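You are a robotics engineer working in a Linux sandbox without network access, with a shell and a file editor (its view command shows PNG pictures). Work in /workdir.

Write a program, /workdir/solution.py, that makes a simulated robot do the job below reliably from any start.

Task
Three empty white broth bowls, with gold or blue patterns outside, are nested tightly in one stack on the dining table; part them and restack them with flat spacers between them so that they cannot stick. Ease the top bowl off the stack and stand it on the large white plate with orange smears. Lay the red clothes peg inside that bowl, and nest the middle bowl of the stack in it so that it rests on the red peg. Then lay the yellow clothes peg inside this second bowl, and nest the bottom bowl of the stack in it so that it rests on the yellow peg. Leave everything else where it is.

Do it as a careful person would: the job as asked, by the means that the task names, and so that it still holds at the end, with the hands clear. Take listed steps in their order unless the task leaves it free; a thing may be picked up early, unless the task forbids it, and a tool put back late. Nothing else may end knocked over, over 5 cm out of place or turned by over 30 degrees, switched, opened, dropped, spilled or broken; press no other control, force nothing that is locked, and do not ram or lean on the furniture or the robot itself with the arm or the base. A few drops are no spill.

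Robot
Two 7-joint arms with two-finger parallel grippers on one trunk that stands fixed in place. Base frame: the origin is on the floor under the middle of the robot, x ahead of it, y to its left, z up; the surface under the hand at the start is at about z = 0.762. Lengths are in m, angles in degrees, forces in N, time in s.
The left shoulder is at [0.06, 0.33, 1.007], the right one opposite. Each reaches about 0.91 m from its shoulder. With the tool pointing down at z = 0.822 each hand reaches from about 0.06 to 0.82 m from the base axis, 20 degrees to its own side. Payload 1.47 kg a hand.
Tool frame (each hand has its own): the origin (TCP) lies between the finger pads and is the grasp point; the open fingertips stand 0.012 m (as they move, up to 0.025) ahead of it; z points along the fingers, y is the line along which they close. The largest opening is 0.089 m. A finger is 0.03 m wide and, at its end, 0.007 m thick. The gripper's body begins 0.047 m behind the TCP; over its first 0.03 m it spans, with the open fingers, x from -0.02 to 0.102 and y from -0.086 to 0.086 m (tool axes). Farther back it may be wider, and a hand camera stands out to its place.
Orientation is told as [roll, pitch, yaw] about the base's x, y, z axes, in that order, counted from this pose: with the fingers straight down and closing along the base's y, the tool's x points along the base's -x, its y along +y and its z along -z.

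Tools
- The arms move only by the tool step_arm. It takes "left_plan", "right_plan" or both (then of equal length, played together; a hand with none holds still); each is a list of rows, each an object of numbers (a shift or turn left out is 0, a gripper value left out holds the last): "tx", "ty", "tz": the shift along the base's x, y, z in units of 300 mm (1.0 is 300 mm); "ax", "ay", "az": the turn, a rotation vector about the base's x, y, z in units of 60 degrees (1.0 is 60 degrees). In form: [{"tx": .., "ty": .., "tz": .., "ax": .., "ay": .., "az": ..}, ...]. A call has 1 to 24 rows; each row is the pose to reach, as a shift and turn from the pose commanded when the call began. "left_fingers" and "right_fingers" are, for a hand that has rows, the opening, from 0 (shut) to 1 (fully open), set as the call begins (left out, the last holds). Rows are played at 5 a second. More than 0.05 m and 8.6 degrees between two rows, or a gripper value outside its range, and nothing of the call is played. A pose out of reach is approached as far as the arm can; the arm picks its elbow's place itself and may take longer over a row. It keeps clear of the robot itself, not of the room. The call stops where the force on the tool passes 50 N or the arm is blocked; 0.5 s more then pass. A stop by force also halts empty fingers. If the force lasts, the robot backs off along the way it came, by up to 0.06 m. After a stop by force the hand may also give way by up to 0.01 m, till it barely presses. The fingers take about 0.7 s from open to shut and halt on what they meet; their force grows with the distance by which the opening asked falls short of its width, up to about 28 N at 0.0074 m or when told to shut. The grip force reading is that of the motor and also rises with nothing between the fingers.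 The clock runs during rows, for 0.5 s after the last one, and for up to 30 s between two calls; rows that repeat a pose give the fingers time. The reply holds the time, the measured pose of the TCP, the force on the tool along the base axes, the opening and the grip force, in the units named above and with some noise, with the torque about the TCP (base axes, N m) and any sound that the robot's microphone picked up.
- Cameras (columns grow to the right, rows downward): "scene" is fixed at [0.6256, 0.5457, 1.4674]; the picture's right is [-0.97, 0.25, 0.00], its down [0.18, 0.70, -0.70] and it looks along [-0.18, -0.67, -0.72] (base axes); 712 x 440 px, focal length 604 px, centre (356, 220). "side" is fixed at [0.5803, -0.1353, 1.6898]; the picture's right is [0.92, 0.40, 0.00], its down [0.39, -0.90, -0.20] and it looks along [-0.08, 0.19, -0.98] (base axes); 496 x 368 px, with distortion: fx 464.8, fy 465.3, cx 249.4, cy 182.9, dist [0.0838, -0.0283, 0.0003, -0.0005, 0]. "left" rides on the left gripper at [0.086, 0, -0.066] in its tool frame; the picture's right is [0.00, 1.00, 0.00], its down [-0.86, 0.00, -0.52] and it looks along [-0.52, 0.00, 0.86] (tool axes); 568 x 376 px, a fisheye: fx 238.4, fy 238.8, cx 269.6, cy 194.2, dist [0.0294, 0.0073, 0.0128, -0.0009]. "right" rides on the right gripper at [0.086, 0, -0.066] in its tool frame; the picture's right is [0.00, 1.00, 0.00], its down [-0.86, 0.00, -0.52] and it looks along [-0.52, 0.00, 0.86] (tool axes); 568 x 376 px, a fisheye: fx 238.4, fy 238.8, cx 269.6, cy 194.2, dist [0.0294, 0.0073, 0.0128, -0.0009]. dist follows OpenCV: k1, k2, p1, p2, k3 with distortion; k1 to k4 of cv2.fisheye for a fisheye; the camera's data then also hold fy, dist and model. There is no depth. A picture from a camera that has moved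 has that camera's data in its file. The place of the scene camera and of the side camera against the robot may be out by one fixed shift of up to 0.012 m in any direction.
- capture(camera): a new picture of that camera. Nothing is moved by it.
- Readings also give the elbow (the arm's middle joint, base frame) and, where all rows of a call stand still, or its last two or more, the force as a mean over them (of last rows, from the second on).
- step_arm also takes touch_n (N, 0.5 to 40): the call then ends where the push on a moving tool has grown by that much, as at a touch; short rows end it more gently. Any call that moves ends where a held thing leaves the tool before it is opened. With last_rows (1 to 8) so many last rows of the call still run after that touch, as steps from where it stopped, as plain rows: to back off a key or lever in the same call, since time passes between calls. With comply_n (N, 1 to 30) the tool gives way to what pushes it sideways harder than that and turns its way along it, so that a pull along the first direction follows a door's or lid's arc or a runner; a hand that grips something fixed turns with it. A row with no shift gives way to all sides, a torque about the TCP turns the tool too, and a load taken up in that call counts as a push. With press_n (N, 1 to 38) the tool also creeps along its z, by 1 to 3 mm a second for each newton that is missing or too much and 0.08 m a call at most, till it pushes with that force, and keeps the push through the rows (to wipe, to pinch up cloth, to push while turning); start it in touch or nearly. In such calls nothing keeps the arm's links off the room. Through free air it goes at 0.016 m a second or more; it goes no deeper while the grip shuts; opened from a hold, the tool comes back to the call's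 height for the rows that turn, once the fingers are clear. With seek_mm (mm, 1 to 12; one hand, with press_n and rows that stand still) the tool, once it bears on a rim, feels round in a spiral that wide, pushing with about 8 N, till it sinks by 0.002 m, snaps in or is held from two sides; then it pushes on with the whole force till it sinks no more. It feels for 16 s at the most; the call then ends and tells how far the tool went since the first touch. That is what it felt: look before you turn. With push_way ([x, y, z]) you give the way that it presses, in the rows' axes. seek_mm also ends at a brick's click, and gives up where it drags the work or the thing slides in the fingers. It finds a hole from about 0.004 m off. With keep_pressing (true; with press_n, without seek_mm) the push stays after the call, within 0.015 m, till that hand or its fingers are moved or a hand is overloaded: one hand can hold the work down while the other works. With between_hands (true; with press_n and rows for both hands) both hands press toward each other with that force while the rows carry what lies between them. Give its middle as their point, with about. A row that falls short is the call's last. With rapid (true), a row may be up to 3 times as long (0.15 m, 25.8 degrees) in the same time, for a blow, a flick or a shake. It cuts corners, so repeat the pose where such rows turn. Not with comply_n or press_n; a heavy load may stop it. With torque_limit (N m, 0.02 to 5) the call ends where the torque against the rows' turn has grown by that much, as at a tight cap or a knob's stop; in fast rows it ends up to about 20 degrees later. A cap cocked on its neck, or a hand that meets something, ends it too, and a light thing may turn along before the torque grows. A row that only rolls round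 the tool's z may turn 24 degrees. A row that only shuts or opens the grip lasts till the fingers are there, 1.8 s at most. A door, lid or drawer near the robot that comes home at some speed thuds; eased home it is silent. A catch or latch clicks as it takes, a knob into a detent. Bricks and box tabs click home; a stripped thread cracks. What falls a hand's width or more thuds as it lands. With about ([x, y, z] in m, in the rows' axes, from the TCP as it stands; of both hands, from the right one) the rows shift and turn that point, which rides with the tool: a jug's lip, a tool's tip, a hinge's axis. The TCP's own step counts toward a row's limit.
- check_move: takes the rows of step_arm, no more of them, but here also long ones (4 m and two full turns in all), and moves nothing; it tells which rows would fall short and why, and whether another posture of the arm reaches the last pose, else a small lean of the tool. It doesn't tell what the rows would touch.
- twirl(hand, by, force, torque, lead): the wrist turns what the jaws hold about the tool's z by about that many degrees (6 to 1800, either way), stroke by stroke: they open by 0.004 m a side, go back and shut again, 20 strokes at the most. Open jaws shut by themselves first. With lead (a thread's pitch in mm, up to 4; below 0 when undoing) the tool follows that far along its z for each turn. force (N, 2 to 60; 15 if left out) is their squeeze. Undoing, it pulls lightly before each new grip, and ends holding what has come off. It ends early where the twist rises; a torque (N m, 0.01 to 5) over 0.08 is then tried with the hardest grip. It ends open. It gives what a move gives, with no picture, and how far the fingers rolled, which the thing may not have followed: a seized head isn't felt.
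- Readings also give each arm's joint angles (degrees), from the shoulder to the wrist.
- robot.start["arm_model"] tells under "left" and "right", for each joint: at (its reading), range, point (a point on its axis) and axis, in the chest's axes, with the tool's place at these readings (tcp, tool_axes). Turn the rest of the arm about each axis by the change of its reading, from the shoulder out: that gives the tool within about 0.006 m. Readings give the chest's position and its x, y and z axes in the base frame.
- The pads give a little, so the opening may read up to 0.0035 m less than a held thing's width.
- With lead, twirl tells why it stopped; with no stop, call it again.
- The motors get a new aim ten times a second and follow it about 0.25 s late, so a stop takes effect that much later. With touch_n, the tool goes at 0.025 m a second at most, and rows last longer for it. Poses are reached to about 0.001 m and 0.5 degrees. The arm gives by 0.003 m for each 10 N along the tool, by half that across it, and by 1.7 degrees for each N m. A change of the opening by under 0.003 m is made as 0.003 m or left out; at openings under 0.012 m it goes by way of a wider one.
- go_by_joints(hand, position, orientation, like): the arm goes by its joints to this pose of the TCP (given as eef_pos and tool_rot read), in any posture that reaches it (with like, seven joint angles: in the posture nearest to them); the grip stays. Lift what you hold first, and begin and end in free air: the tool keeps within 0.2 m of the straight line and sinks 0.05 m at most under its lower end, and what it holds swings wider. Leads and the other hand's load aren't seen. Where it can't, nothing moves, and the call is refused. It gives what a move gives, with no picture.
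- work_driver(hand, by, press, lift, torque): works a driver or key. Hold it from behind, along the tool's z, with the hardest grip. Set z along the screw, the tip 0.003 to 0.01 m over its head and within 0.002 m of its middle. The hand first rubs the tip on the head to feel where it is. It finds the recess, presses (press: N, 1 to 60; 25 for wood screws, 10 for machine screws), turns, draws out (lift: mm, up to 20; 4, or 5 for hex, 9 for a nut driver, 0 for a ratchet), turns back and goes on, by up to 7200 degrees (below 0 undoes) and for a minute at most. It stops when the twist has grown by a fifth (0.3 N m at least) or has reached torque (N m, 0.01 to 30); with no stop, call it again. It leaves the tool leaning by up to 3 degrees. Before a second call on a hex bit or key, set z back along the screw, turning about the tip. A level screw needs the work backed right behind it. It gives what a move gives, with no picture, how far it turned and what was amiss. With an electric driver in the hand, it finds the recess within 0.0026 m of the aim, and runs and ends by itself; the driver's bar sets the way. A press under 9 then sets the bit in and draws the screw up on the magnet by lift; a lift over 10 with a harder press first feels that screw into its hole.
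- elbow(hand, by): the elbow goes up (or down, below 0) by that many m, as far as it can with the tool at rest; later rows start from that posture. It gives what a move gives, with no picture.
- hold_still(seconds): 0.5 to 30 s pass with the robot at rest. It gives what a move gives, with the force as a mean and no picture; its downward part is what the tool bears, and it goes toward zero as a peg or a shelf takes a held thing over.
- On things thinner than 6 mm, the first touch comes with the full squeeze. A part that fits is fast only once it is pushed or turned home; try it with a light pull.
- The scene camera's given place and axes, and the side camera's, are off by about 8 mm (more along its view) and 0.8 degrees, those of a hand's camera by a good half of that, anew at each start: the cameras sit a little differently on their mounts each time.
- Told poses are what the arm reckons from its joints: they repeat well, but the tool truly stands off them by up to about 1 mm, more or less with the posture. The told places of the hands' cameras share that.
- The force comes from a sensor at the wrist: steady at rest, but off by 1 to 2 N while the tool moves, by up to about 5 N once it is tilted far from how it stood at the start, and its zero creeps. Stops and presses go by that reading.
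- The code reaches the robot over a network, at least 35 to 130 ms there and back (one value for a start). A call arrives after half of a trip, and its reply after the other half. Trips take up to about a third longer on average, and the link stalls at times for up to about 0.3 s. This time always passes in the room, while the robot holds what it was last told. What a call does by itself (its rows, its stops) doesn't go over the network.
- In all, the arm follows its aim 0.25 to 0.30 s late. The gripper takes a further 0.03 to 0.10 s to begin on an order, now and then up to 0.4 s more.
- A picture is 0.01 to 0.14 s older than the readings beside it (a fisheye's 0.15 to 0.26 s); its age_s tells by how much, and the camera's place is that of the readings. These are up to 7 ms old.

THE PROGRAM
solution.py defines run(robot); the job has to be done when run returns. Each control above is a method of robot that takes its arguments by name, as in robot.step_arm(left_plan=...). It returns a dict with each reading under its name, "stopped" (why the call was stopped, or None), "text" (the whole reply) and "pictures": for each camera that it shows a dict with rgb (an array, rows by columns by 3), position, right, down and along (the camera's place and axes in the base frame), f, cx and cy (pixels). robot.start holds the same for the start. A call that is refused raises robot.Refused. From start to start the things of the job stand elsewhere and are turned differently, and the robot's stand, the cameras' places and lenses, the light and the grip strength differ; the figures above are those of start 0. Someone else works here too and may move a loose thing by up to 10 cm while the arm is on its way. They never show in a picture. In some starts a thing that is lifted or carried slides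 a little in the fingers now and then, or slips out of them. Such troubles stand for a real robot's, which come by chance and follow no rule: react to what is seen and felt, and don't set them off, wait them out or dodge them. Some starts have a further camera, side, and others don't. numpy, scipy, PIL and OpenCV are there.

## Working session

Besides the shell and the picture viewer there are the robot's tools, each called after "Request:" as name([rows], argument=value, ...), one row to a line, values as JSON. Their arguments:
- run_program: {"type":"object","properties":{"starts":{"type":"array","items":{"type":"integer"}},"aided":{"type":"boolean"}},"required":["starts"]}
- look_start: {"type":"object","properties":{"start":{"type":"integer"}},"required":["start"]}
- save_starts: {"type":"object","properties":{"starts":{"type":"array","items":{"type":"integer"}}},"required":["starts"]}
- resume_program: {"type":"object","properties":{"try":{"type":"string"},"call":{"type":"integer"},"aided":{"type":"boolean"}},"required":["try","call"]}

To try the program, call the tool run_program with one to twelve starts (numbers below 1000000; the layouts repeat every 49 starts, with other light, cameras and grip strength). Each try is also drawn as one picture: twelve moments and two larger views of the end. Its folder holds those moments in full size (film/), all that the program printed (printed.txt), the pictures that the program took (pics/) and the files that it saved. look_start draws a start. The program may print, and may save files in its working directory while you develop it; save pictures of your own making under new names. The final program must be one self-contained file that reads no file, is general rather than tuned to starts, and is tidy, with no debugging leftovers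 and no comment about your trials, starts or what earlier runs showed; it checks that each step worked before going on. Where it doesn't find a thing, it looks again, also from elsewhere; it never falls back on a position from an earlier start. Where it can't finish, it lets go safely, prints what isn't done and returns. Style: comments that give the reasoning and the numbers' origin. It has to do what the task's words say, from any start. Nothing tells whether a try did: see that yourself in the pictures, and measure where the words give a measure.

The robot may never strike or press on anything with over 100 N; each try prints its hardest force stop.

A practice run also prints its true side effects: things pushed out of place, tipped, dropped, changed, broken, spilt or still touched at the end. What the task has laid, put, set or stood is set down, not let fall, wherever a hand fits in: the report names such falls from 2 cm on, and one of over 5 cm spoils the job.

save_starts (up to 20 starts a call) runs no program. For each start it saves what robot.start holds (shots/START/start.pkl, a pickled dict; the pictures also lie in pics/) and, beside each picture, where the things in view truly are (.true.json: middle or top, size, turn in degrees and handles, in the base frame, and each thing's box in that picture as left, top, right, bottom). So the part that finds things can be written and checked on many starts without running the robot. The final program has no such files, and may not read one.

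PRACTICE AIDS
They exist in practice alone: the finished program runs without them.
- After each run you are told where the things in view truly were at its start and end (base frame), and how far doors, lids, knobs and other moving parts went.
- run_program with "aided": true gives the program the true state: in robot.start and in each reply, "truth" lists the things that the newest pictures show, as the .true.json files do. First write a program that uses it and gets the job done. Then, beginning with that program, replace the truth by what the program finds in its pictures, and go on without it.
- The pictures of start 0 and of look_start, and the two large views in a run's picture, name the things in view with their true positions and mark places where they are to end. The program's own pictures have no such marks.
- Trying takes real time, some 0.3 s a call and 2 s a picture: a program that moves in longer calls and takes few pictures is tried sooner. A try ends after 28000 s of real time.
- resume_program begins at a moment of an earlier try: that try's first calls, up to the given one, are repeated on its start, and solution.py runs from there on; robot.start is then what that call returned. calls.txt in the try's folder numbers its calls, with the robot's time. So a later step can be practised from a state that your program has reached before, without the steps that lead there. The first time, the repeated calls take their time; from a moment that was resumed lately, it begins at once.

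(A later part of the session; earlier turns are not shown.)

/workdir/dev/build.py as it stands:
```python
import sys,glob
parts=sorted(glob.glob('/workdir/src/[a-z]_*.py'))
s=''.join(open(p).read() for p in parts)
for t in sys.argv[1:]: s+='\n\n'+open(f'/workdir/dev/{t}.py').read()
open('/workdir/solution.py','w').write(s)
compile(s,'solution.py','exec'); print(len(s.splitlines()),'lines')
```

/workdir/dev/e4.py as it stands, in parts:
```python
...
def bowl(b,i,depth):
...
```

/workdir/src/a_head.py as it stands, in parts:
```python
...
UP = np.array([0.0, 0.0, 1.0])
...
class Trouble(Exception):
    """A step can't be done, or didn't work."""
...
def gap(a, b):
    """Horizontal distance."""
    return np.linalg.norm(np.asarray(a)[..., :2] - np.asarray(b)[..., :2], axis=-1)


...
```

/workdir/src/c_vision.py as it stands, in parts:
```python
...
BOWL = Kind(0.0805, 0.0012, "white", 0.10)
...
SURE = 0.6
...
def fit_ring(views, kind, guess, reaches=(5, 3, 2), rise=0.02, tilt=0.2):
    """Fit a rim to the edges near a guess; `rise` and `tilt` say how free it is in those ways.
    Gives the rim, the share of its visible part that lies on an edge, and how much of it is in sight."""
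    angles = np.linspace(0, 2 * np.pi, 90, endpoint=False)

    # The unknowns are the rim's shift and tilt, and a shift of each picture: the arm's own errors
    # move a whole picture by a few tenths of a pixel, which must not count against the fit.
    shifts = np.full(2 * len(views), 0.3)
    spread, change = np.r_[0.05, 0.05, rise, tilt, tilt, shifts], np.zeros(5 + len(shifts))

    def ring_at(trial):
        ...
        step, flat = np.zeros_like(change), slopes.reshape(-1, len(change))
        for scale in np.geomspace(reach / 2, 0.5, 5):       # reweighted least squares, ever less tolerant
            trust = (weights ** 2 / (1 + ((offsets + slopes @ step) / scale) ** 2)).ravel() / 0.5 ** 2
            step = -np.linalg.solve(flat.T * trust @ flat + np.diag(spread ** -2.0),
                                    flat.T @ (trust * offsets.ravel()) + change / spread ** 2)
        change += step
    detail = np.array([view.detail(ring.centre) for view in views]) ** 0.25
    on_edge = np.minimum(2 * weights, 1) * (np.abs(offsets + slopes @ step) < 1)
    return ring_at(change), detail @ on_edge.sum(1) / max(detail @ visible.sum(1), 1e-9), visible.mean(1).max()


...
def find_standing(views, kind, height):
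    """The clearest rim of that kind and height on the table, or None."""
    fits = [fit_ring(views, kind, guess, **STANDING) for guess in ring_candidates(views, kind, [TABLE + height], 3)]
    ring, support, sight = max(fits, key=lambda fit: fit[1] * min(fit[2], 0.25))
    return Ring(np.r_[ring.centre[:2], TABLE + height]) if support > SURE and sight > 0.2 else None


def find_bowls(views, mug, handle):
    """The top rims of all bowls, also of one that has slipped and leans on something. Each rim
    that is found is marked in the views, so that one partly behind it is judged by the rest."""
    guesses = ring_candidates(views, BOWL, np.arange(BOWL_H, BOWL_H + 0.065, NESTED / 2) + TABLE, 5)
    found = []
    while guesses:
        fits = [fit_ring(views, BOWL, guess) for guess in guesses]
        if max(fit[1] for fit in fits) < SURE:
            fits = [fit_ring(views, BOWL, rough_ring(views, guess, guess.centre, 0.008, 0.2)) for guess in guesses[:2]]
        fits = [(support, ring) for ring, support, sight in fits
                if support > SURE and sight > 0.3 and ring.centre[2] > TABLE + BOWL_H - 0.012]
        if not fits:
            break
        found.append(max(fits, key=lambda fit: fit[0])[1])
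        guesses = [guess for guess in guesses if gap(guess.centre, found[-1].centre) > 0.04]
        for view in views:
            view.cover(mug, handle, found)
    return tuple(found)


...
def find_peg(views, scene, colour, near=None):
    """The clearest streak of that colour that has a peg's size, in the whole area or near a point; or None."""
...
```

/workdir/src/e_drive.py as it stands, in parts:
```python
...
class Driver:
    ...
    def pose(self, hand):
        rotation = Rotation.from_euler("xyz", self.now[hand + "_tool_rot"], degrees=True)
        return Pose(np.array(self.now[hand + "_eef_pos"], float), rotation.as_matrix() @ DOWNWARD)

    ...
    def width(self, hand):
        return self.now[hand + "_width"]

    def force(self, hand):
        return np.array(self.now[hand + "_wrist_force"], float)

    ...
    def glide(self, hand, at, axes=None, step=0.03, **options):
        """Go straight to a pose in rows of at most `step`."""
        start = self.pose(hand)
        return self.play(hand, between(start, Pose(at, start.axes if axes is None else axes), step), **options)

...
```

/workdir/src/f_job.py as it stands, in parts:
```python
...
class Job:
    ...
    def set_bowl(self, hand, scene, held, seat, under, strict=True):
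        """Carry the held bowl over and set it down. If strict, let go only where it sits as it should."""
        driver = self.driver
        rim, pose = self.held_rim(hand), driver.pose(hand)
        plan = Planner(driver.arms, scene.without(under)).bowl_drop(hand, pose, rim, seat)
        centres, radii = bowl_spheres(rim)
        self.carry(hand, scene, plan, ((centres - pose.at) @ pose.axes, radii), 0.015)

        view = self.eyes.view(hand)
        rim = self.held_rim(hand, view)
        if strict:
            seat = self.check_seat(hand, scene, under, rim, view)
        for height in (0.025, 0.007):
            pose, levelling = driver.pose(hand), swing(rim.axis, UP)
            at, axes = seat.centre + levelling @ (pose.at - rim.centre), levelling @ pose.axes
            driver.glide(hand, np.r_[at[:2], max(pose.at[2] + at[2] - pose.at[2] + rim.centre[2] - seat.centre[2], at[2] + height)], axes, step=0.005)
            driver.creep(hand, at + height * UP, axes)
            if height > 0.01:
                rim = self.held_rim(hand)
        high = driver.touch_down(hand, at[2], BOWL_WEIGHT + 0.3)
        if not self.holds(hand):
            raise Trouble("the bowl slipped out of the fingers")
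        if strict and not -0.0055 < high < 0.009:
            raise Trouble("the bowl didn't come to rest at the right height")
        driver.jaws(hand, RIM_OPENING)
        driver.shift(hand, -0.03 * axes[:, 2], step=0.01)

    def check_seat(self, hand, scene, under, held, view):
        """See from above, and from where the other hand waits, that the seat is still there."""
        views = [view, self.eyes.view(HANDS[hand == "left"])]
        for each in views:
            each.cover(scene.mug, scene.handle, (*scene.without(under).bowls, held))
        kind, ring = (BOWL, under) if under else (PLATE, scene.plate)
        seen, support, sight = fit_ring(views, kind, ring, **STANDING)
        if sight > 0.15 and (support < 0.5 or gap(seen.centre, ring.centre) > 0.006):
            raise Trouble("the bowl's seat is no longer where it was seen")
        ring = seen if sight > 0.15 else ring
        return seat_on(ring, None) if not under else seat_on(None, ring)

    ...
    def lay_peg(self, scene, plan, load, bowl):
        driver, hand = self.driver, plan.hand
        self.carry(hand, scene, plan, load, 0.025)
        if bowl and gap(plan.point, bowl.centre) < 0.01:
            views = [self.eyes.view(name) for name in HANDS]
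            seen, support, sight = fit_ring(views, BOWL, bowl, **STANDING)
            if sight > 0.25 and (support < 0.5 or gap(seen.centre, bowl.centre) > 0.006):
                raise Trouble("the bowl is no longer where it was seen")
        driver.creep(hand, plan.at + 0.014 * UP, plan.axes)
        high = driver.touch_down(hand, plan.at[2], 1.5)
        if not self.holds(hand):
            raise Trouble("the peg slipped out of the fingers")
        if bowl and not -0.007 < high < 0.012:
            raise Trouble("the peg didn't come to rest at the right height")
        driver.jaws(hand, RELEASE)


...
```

```bash
cd /workdir && python - <<'E'
s=open('src/c_vision.py').read()
s=s.replace('''    Gives the rim, the share of its visible part that lies on an edge, and how much of it is in sight."""''','''    Gives the rim, the share of its visible part that lies on an edge, and how many whole rims that part amounts to."""''')
s=s.replace("visible.mean(1).max()\n","visible.mean(1).sum()\n")
s=s.replace("key=lambda fit: fit[1] * min(fit[2], 0.25))","key=lambda fit: fit[1] * min(fit[2], 1.2))")
s=s.replace("if support > SURE and sight > 0.2 else None","if support > SURE and sight > 0.8 else None")
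s=s.replace("if support > SURE and sight > 0.3 and ring","if support > SURE and support * sight > 1.1 and ring")
open('src/c_vision.py','w').write(s)
s=open('src/f_job.py').read()
s=s.replace('''            driver.glide(hand, np.r_[at[:2], max(pose.at[2] + at[2] - pose.at[2] + rim.centre[2] - seat.centre[2], at[2] + height)], axes, step=0.005)
''','''            driver.glide(hand, at + max(rim.centre[2] - seat.centre[2], height) * UP, axes, step=0.005)
''')
s=s.replace("sight > 0.15","sight > 0.25").replace("if sight > 0.25 and (support < 0.5 or gap(seen.centre, bowl.centre)","if sight > 0.4 and (support < 0.5 or gap(seen.centre, bowl.centre)")
open('src/f_job.py','w').write(s)
E
cat > dev/dbg.py <<'E'
import pickle,time,traceback
def LOG(*x):
    with open('log.txt','a') as f: f.write(' '.join(map(str,x))+'\n')
def mm(v): return '['+','.join(f'{1000*x:.0f}' for x in v)+']'
def mm1(v): return '['+','.join(f'{1000*x:.1f}' for x in v)+']'
G={'shots':[],'tag':''}
def things(name): return [t for t in G['d'].now.get('truth',[]) if t['name']==name]
def brief():
    s=' '.join(f"B{mm(t['centre'])}t{t['tilt']}" for t in things('broth bowl'))
    s+=' '+' '.join(f"P{mm(t['centre'])}h{(t['yaw']+90)%180:.0f}t{t['tilt']}" for t in things('clothes peg'))
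    return s+' '+' '.join(f"L{mm(t['centre'])}" for t in things('plate'))+' '+' '.join(f"M{mm(t['centre'])}" for t in things('mug'))
def ringerr(r,name='broth bowl',h=0.0365):
    T=things(name)
    if not T: return mm(r.centre)+f't{np.degrees(r.tilt):.1f}'
    t=min(T,key=lambda t:np.linalg.norm(np.array(t['centre'])+h*r.axis-r.centre))
    return 'e'+mm1(r.centre-np.array(t['centre'])-h*r.axis)+f"t{np.degrees(r.tilt):.1f}/{t['tilt']}"
def wrap(owner,name,after=None,before=None):
    f=owner[name] if isinstance(owner,dict) else getattr(owner,name)
    def g(*a,**k):
        if before: before(*a,**k)
        t=time.process_time(); r=f(*a,**k); G['dt']=time.process_time()-t
        if after: after(r,*a,**k)
        return r
    if isinstance(owner,dict): owner[name]=g
    else: setattr(owner,name,g)
def T(): return f"{G['d'].now['t']:4.0f}"
def pl(p): return 'none' if not p else f'{p.hand[0]} c{p.cost:.1f} cl{1000*p.clearance:.0f} lean{np.degrees(np.arccos(-p.axes[2,2])):.0f} w{1000*p.width:.0f} at{mm(p.at)}'
wrap(Driver,'__init__',lambda r,s,robot:G.update(d=s))
wrap(Eyes,'shoot',lambda r,s,h:G['shots'].append(dict(hand=h,tag=G['tag'],pic={k:v for k,v in r[1].lens.items() if k!='rgb'},now={k:v for k,v in s.driver.now.items() if k!='pictures'})))
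wrap(Eyes,'tour',lambda r,s,v:G.update(tag='',errors=s.errors),lambda s,v:G.update(tag='tour'))
def _scene(sc,views):
    LOG(T(),f"SCENE #{len(G['shots'])-len(views)}+{len(views)}",*[ringerr(b) for b in sc.bowls],'plate',sc.plate and ringerr(sc.plate,'plate',0.0095),'mug',sc.mug and mm(sc.mug.centre[:2]),f'{np.degrees(sc.handle):.0f}','|',brief())
wrap(globals(),'find_scene',_scene)
def _peg(p,views,scene,colour,near=None):
    TT=things('clothes peg')
    if p and TT:
        t=min(TT,key=lambda t:np.linalg.norm(p.centre-t['centre'])); s='e'+mm1(p.centre-t['centre'])+f" {(np.degrees(p.heading)-t['yaw'])%180-90:.0f}"
    else: s=p and mm(p.centre)
    LOG('      ',colour,s,p and np.round(find_peg.dbg,3))
wrap(globals(),'find_peg',_peg)
def _fit(r,views,kind,*a,**k):
    if len(views)<=2: LOG(T(),f"  fit #{len(G['shots'])-1}",ringerr(r[0]) if kind is BOWL else ringerr(r[0],'plate',0.0095),f's{r[1]:.2f} v{r[2]:.2f}')
wrap(globals(),'fit_ring',_fit)
wrap(Job,'move_bowl',None,lambda s,sc,rim,under:LOG(T(),'MOVE BOWL step',s.step))
wrap(Job,'move_peg',None,lambda s,sc,peg,b:LOG(T(),'MOVE PEG step',s.step))
wrap(Job,'take_bowl',lambda r,s,p,*a:LOG(T(),'  taken w',s.driver.width(p.hand),'F',s.driver.force(p.hand)),lambda s,p,*a:LOG('       plan',pl(p),np.round(np.degrees(p.hold[0])),p.hold[1:]))
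wrap(Job,'take_peg',lambda r,s,p:LOG(T(),'  taken w',s.driver.width(p.hand),brief()),lambda s,p:LOG('       pinch',pl(p),np.round(p.dbg,3)))
wrap(Job,'slide_peg',lambda r,s,*a:LOG(T(),'  slid',brief()),lambda s,p,sl:LOG('       slide',pl(p),mm(sl)))
wrap(Job,'carry',lambda r,s,h,*a:LOG(T(),'  carried z',s.driver.pose(h).at[2],'w',s.driver.width(h),brief()),lambda s,h,sc,p,*a:LOG('       to',pl(p)))
wrap(Driver,'touch_down',lambda r,s,h,*a:LOG(T(),f'  touch {1000*r:.1f} F',s.force(h),'w',s.width(h)))
def _play(r,s,h,*a,**k):
    snd=[l[:110] for l in s.now['text'].split('\n') if l.strip() and not any(k in l for k in ('t: ','left_','right_','chest','joints allow','stopped in'))]
    if snd or (r and k.get('touch_n',9)>3.5): LOG(T(),'  !',h,mm(s.pose(h).at),s.force(h),(r or '')[:100],snd,brief())
wrap(Driver,'play',_play)
wrap(Driver,'jump',_play)
_init=Trouble.__init__
def _tr(s,msg): LOG(T(),'TROUBLE',msg,'|',brief()); _init(s,msg)
Trouble.__init__=_tr
_run=run
def run(robot):
    t=time.time()
    try: _run(robot)
    except Exception: LOG(traceback.format_exc()); raise
    finally:
        LOG(T(),'END',f'{time.time()-t:.0f}s real',brief())
        pickle.dump(dict(views=G['shots'],errors=G.get('errors'),start={k:v for k,v in robot.start.items() if k!='pictures'}),open('shots.pkl','wb'))
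E
python dev/build.py dbg
```

```text
1685 lines
```

Request:
run_program(starts=[3,1], aided=true)

```text
start 3: the program ran to its end; ended at 448 s after 271 calls; force stops 0; side effects: none; picture: runs/013_start3/film.png
truly, at the start (base frame, m): broth bowl middle [0.54, -0.12, 0.821], turned -90.0 degrees; plate middle [0.56, 0.105, 0.771], turned -90.0 degrees; clothes peg middle [0.721, 0.091, 0.766], turned -129.0 degrees; broth bowl middle [0.54, -0.12, 0.81], turned -90.0 degrees; clothes peg middle [0.434, 0.053, 0.766], turned -9.0 degrees; broth bowl middle [0.54, -0.12, 0.798], turned -90.0 degrees; remote power button middle [0.536, -0.28, 0.781], slid to -0.0 (shut 0.0, open 0.002); remote channel button middle [0.555, -0.316, 0.781], slid to -0.0 (shut 0.0, open 0.002); remote number one button middle [0.57, -0.348, 0.781], slid to -0.0 (shut 0.0, open 0.002); remote control middle [0.565, -0.335, 0.77], turned 28.0 degrees; remote number two button middle [0.58, -0.367, 0.781], slid to -0.0 (shut 0.0, open 0.002); remote number three button middle [0.589, -0.386, 0.781], slid to -0.0 (shut 0.0, open 0.002); mug middle [0.703, 0.207, 0.815], turned -80.0 degrees
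truly, at the end (base frame, m): broth bowl middle [0.56, 0.106, 0.802], turned -89.0 degrees; plate middle [0.56, 0.105, 0.771], turned -90.0 degrees; clothes peg middle [0.561, 0.106, 0.784], turned -139.0 degrees; broth bowl middle [0.562, 0.108, 0.825], turned -88.0 degrees; clothes peg middle [0.563, 0.109, 0.806], turned -9.0 degrees; broth bowl middle [0.564, 0.11, 0.847], turned -79.0 degrees; remote number one button middle [0.57, -0.348, 0.781], slid to -0.0 (shut 0.0, open 0.002); remote channel button middle [0.555, -0.316, 0.781], slid to -0.0 (shut 0.0, open 0.002); remote number two button middle [0.58, -0.367, 0.781], slid to -0.0 (shut 0.0, open 0.002); remote number three button middle [0.589, -0.386, 0.781], slid to -0.0 (shut 0.0, open 0.002); remote power button middle [0.536, -0.28, 0.781], slid to -0.0 (shut 0.0, open 0.002); remote control middle [0.565, -0.335, 0.77], turned 28.0 degrees; mug middle [0.703, 0.207, 0.815], turned -80.0 degrees
truly, parts that move: remote power button slides from 0 (shut) to 2 (open) mm: -0 at the start, -0 to -0 on the way, -0 at the end; remote channel button slides from 0 (shut) to 2 (open) mm: -0 at the start, -0 to -0 on the way, -0 at the end; remote number one button slides from 0 (shut) to 2 (open) mm: -0 at the start, -0 to -0 on the way, -0 at the end; remote number two button slides from 0 (shut) to 2 (open) mm: -0 at the start, -0 to -0 on the way, -0 at the end; remote number three button slides from 0 (shut) to 2 (open) mm: -0 at the start, -0 to -0 on the way, -0 at the end
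While trying to nest the bottom bowl on the yellow peg: the bowl is no longer where it was seen.
Done: the three bowls stand on the plate with a peg between each pair.

start 1: the program crashed; ended at 417 s after 230 calls; force stops 0; side effects: peg is still touched; picture: runs/013_start1/film.png
truly, at the start (base frame, m): broth bowl middle [0.59, -0.12, 0.821], turned -90.0 degrees; plate middle [0.61, 0.105, 0.771], turned -90.0 degrees; clothes peg middle [0.88, 0.259, 0.766], turned 2.0 degrees; broth bowl middle [0.59, -0.12, 0.81], turned -90.0 degrees; clothes peg middle [0.48, 0.01, 0.766], turned -90.0 degrees; broth bowl middle [0.59, -0.12, 0.798], turned -90.0 degrees; remote power button middle [0.586, -0.28, 0.781], slid to -0.0 (shut 0.0, open 0.002); remote channel button middle [0.605, -0.316, 0.781], slid to -0.0 (shut 0.0, open 0.002); remote number one button middle [0.62, -0.348, 0.781], slid to -0.0 (shut 0.0, open 0.002); remote control middle [0.615, -0.335, 0.77], turned 28.0 degrees; remote number two button middle [0.63, -0.367, 0.781], slid to -0.0 (shut 0.0, open 0.002); remote number three button middle [0.639, -0.386, 0.781], slid to -0.0 (shut 0.0, open 0.002); mug middle [0.753, 0.207, 0.815], turned -80.0 degrees
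truly, at the end (base frame, m): broth bowl middle [0.612, 0.105, 0.802], turned -90.0 degrees; plate middle [0.61, 0.105, 0.771], turned -90.0 degrees; clothes peg middle [0.612, 0.107, 0.784], turned 82.0 degrees; broth bowl middle [0.614, 0.103, 0.825], turned -90.0 degrees; clothes peg middle [0.48, 0.011, 0.886], turned -90.0 degrees; broth bowl middle [0.59, -0.119, 0.798], turned -90.0 degrees; saucer middle [0.735, -0.035, 0.771], turned -90.0 degrees; remote power button middle [0.586, -0.28, 0.781], slid to -0.0 (shut 0.0, open 0.002); mug middle [0.753, 0.207, 0.815], turned -80.0 degrees; teaspoon middle [0.78, -0.119, 0.765], turned -20.0 degrees; remote channel button middle [0.605, -0.316, 0.781], slid to -0.0 (shut 0.0, open 0.002); remote control middle [0.615, -0.335, 0.77], turned 28.0 degrees; remote number one button middle [0.62, -0.348, 0.781], slid to -0.0 (shut 0.0, open 0.002); remote number two button middle [0.63, -0.367, 0.781], slid to -0.0 (shut 0.0, open 0.002); remote number three button middle [0.639, -0.386, 0.781], slid to -0.0 (shut 0.0, open 0.002)
truly, parts that move: remote power button slides from 0 (shut) to 2 (open) mm: -0 at the start, -0 to -0 on the way, -0 at the end; remote channel button slides from 0 (shut) to 2 (open) mm: -0 at the start, -0 to -0 on the way, -0 at the end; remote number one button slides from 0 (shut) to 2 (open) mm: -0 at the start, -0 to -0 on the way, -0 at the end; remote number two button slides from 0 (shut) to 2 (open) mm: -0 at the start, -0 to -0 on the way, -0 at the end; remote number three button slides from 0 (shut) to 2 (open) mm: -0 at the start, -0 to -0 on the way, -0 at the end
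While trying to lay the yellow peg in the second bowl: there is no clear way for the load.
Traceback (most recent call last):
  File "solution.py", line 1681, in run
    try: _run(robot)
         ~~~~^^^^^^^
  File "solution.py", line 1606, in run
    if not job.advance():
           ~~~~~~~~~~~^^
  File "solution.py", line 1328, in advance
    action()
    ~~~~~~^^
  File "solution.py", line 1357, in <lambda>
    return lambda: self.move_peg(scene, peg, top)
                   ~~~~~~~~~~~~~^^^^^^^^^^^^^^^^^
  File "solution.py", line 1640, in g
    t=time.process_time(); r=f(*a,**k); G['dt']=time.process_time()-t
                             ~^^^^^^^^
  File "solution.py", line 1553, in move_peg
    self.lay_peg(scene, lay, load, bowl)
    ~~~~~~~~~~~~^^^^^^^^^^^^^^^^^^^^^^^^
  File "solution.py", line 1587, in lay_peg
    self.carry(hand, scene, plan, load, 0.025)
    ~~~~~~~~~~^^^^^^^^^^^^^^^^^^^^^^^^^^^^^^^^
  File "solution.py", line 1640, in g
    t=time.process_time(); r=f(*a,**k); G['dt']=time.process_time()-t
                             ~^^^^^^^^
  File "solution.py", line 1519, in carry
    driver.play(hand, poses)
    ~~~~~~~~~~~^^^^^^^^^^^^^
  File "solution.py", line 1640, in g
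    t=time.process_time(); r=f(*a,**k); G['dt']=time.process_time()-t
                             ~^^^^^^^^
  File "solution.py", line 1156, in play
    self.now = self.robot.step_arm(**{hand + "_plan": self.rows(hand, poses[first:first + 24])}, **options)
               ~~~~~~~~~~~~~~~~~~~^^^^^^^^^^^^^^^^^^^^^^^^^^^^^^^^^^^^^^^^^^^^^^^^^^^^^^^^^^^^^^^^^^^^^^^^^
Refused: row 7 steps farther than a row can; nothing moved
```

```bash
cd /workdir && cut -c1-230 runs/013_start3/log.txt; echo; grep -v '^  File\|^    ' runs/013_start1/log.txt | cut -c1-200 | tail -12; grep -n 'pinch\| to ' runs/013_start1/log.txt
```

```text
  28 SCENE #0+6 e[-0.4,0.1,-1.6]t0.4/0 plate e[0.5,0.9,0.5]t0.0/0 mug [700,225] 279 | B[540,-120,821]t0 B[540,-120,810]t0 B[540,-120,798]t0 P[721,91,766]h141t0 P[434,53,766]h81t0 L[560,105,771] M[703,207,815]
       red e[-1.0,1.4,0.5] -1 [0.864 0.071 0.017]
       yellow e[0.5,-0.2,0.5] -1 [0.942 0.071 0.018]
  28 MOVE BOWL step 0
       plan r c1.0 cl24 lean20 w27 at[540,-201,871] -90.0 (np.int64(1), 0.009)
  47   fit #6 e[-1.3,1.0,-0.5]t0.7/0 s0.66 v0.89
  51   fit #7 e[-1.2,0.5,-0.5]t0.9/0 s0.69 v0.87
  58   taken w 0.0078 F [-0.1 -0.1 -2.6]
  59   fit #8 e[-1.1,-3.0,1.0]t1.2/0 s0.64 v0.74
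  59   fit #8 e[-2.0,2.8,-0.3]t0.8/0 s0.74 v0.82
       to r c0.0 cl21 lean20 w27 at[562,21,854]
  65   carried z 0.9506 w 0.0081 B[562,103,899]t1 B[540,-119,810]t0 B[540,-119,798]t0 P[721,91,766]h141t0 P[434,53,766]h81t0 L[560,105,771] M[703,207,815]
  66   fit #9 e[-1.2,3.7,-0.6]t0.4/1 s0.86 v0.82
  68   fit #10 e[0.0,1.0,0.2]t0.1/0 s1.00 v1.30
  73   fit #11 e[-1.3,0.3,-0.6]t0.4/1 s0.91 v0.78
  78   touch -0.8 F [-0.1  0.2 -1.5] w 0.0078
 110 SCENE #12+6 e[-0.7,0.0,-1.9]t0.4/0 e[0.2,1.6,-0.9]t0.5/0 plate e[0.4,0.9,0.5]t0.0/0 mug [700,225] 279 | B[560,106,802]t0 B[540,-119,810]t0 B[540,-119,798]t0 P[721,91,766]h141t0 P[434,53,766]h81t0 L[560,105,771] M[703,207,815]
       red e[-0.8,1.4,0.5] -1 [0.888 0.07  0.017]
       yellow e[0.6,-0.7,0.5] -1 [0.91  0.072 0.018]
 110 MOVE PEG step 1
       pinch l c0.9 cl15 lean8 w40 at[729,86,789] [-0.014 -7.5    8.     3.142  0.011  1.   ]
 135   touch 0.5 F [-0.7  0.   0.6] w 0.04
 138   taken w 0.0141 B[560,106,802]t0 B[540,-119,810]t0 B[540,-119,798]t0 P[723,92,767]h133t0 P[434,53,766]h81t0 L[560,105,771] M[703,207,815]
       to l c0.1 cl16 lean8 w24 at[568,99,805]
 142   carried z 0.884 w 0.0141 B[560,106,802]t0 B[540,-119,810]t0 B[540,-119,798]t0 P[562,106,861]h132t1 P[434,53,766]h81t0 L[560,105,771] M[703,207,815]
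 144   fit #19 e[-0.6,0.7,-1.0]t0.2/0 s0.91 v1.66
 150   touch 5.2 F [-0.8  0.2  0.2] w 0.0141
 178 SCENE #20+6 e[-0.6,0.2,-1.7]t0.3/0 e[0.4,1.6,-0.7]t0.5/0 plate e[0.5,0.9,0.5]t0.0/0 mug [701,225] 279 | B[560,106,802]t0 B[540,-119,810]t0 B[540,-119,798]t0 P[563,105,784]h132t4 P[434,53,766]h81t0 L[560,105,771] M[703,207,815
       red e[-0.7,2.2,-1.6] -1 [0.784 0.07  0.016]
       yellow e[0.5,-1.2,0.5] -0 [0.909 0.071 0.018]
 178 MOVE BOWL step 2
       plan r c1.0 cl24 lean20 w27 at[539,-200,860] -90.0 (np.int64(1), 0.009)
 196   fit #26 e[-1.6,1.2,-1.0]t0.7/0 s0.82 v0.89
 201   fit #27 e[-1.6,0.5,-0.4]t0.8/0 s0.82 v0.87
 207   taken w 0.0078 F [-0.1  0.  -2.7]
 208   fit #28 e[-0.8,-3.7,0.9]t1.1/1 s0.79 v0.74
 208   fit #28 e[-1.9,2.7,-1.0]t0.5/1 s0.78 v0.82
       to r c0.0 cl24 lean19 w27 at[562,30,875]
 215   carried z 0.9405 w 0.0078 B[560,106,802]t0 B[561,111,888]t1 B[538,-118,798]t0 P[563,105,784]h132t4 P[434,53,766]h81t0 L[560,105,771] M[703,207,815]
 216   fit #29 e[-0.9,0.1,0.5]t0.7/1 s0.87 v0.78
 217   fit #30 e[-0.1,1.3,0.2]t0.4/0 s0.84 v0.99
 221   fit #31 e[-0.9,0.3,-0.6]t0.4/1 s0.90 v0.79
 226   touch -0.6 F [ 0.3 -0.1 -1.4] w 0.0078
 257 SCENE #32+6 e[-0.4,0.2,-1.0]t0.3/0 e[-0.5,0.9,-1.5]t0.2/0 plate e[0.4,1.0,0.5]t0.0/0 mug [700,225] 279 | B[560,106,802]t0 B[562,107,825]t0 B[538,-118,798]t0 P[561,107,784]h131t0 P[434,53,766]h81t0 L[560,105,771] M[703,207,815
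       yellow e[0.4,-0.3,0.5] -0 [0.948 0.071 0.018]
 257 MOVE PEG step 3
       pinch l c0.4 cl17 lean8 w36 at[432,36,789] [-0.014  0.    -8.     3.142  0.011  1.   ]
 281   touch 0.4 F [-0.4  0.4  0.8] w 0.0359
 284   taken w 0.0141 B[560,106,802]t0 B[562,107,825]t0 B[538,-118,798]t0 P[561,107,784]h131t0 P[434,53,767]h81t0 L[560,105,771] M[703,207,815]
       to l c0.6 cl18 lean2 w24 at[559,93,831]
 288   carried z 0.9084 w 0.0141 B[560,106,802]t0 B[562,107,825]t0 B[538,-118,798]t0 P[561,107,784]h131t0 P[561,107,881]h81t8 L[560,105,771] M[703,207,815]
 290   fit #39 e[-1.7,0.1,-2.0]t0.2/0 s0.89 v1.68
 296   touch 5.4 F [-0.4 -0.5  0.5] w 0.0141
 324 SCENE #40+6 e[-0.4,-0.1,-1.0]t0.4/0 e[0.2,0.7,-1.2]t2.8/3 plate e[0.2,0.8,0.5]t0.0/0 mug [701,225] 279 | B[560,106,802]t0 B[562,108,825]t3 B[538,-118,798]t0 P[561,106,784]h131t2 P[562,107,806]h81t6 L[560,105,771] M[703,207,81
       yellow e[0.5,-0.7,-1.1] -1 [0.637 0.07  0.016]
 324 MOVE BOWL step 4
       plan r c1.0 cl24 lean20 w27 at[538,-198,843] -90.0 (np.int64(1), 0.015)
 343   fit #46 e[40.5,60.1,0.3]t1.2/0 s0.21 v0.89
 343 TROUBLE the bowl is no longer where it was seen | B[560,106,802]t0 B[562,108,825]t3 B[497,-184,798]t0 P[561,106,784]h131t2 P[562,107,806]h81t6 L[560,105,771] M[703,207,815]
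 369 SCENE #47+6 e[0.1,0.5,-0.3]t0.4/0 e[0.2,0.8,-1.5]t2.9/3 plate e[0.1,0.9,0.5]t0.0/0 mug [700,225] 279 | B[560,106,802]t0 B[562,108,825]t3 B[497,-184,798]t0 P[561,106,784]h131t2 P[562,107,806]h81t6 L[560,105,771] M[703,207,815]
       yellow e[0.7,-0.7,-1.4] -1 [0.652 0.07  0.016]
 369 MOVE BOWL step 4
       plan r c0.9 cl24 lean20 w27 at[497,-263,844] -90.0 (np.int64(1), 0.015)
 387   fit #53 e[-1.0,1.5,0.4]t0.7/0 s0.94 v0.89
 392   fit #54 e[-1.1,1.3,0.8]t0.7/0 s0.88 v0.84
 398   taken w 0.0067 F [-0.2 -0.2 -2.4]
 399   fit #55 e[-0.0,-4.5,1.1]t2.8/2 s0.76 v0.72
 399   fit #55 e[-1.5,1.9,-0.7]t2.1/2 s0.86 v0.77
       to r c0.0 cl24 lean18 w27 at[569,30,894]
 407   carried z 0.9659 w 0.0059 B[560,106,802]t0 B[562,108,825]t3 B[565,108,917]t3 P[561,106,784]h131t2 P[562,107,806]h81t6 L[560,105,771] M[703,207,815]
 408   fit #56 e[-0.5,0.8,0.4]t1.9/3 s0.91 v0.73
 409   fit #57 e[-0.2,0.8,-1.5]t2.9/3 s0.93 v1.03
 414   fit #58 e[-1.4,0.1,0.1]t0.4/1 s0.91 v0.73
 418   touch -0.4 F [-0.3  0.1 -1.8] w 0.0056
 448 SCENE #59+6 e[0.1,1.3,-2.0]t0.6/0 plate e[0.4,0.9,0.5]t0.0/0 mug [701,225] 279 | B[560,106,802]t0 B[562,108,825]t3 B[564,110,847]t0 P[561,106,784]h131t2 P[563,109,806]h81t0 L[560,105,771] M[703,207,815]
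 448 END 614s real B[560,106,802]t0 B[562,108,825]t3 B[564,110,847]t0 P[561,106,784]h131t2 P[563,109,806]h81t0 L[560,105,771] M[703,207,815]

 353   taken w 0.0141 B[612,105,802]t0 B[614,103,825]t2 B[590,-119,798]t0 P[612,107,784]h172t1 P[480,11,767]h0t0 L[610,105,771] M[753,207,815]
 353 TROUBLE there is no clear way for the load | B[612,105,802]t0 B[614,103,825]t2 B[590,-119,798]t0 P[612,107,784]h172t1 P[480,11,767]h0t0 L[610,105,771] M[753,207,815]
 356   carried z 0.8071 w 0.0141 B[612,105,802]t0 B[614,103,825]t2 B[590,-119,798]t0 P[612,107,784]h172t1 P[480,11,784]h0t0 L[610,105,771] M[753,207,815]
 359   touch 0.2 F [-0.2  0.1  0.8] w 0.0141
 389 SCENE #44+6 e[1.1,-0.1,-0.8]t0.4/0 e[0.6,0.8,-1.3]t1.7/2 plate e[1.7,0.3,0.5]t0.0/0 mug [751,224] 279 | B[612,105,802]t0 B[614,103,825]t2 B[590,-119,798]t0 P[612,107,784]h172t1 P[481,12,766]h0t0 
 389 MOVE PEG step 3
 413   touch -0.6 F [-0.1  0.4  0.2] w 0.0356
 415   taken w 0.0141 B[612,105,802]t0 B[614,103,825]t2 B[590,-119,798]t0 P[612,107,784]h172t1 P[481,12,767]h0t0 L[610,105,771] M[753,207,815]
Traceback (most recent call last):
Refused: row 7 steps farther than a row can; nothing moved

 417 END 508s real B[612,105,802]t0 B[614,103,825]t2 B[590,-119,798]t0 P[612,107,784]h172t1 P[480,11,885]h0t0 L[610,105,771] M[753,207,815]
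11:       to r c0.0 cl23 lean20 w27 at[612,23,856]
21:       pinch l c4.7 cl15 lean56 w48 at[873,280,788] [1.400e-02 3.750e+01 5.600e+01 3.142e+00 6.000e-03 0.000e+00]
24:       to l c0.9 cl17 lean56 w24 at[831,336,788]
31:       pinch l c0.3 cl24 lean28 w36 at[855,333,791] [-0.000e+00  0.000e+00  2.800e+01  3.142e+00  1.100e-02  1.000e+00]
34:       to l c0.8 cl16 lean22 w24 at[612,106,811]
47:       to r c0.0 cl24 lean19 w27 at[614,25,877]
56:       pinch r c0.0 cl24 lean8 w36 at[477,10,789] [-0.     0.    -8.     0.     0.011  1.   ]
59:       to r c2.0 cl12 lean8 w24 at[614,100,827]
61:       to r c0.0 cl24 lean8 w36 at[477,10,789]
67:       pinch r c0.0 cl24 lean4 w36 at[478,12,788] [-0.     0.    -4.     0.     0.011  1.   ]
70:       to r c2.8 cl20 lean8 w24 at[614,100,835]
```

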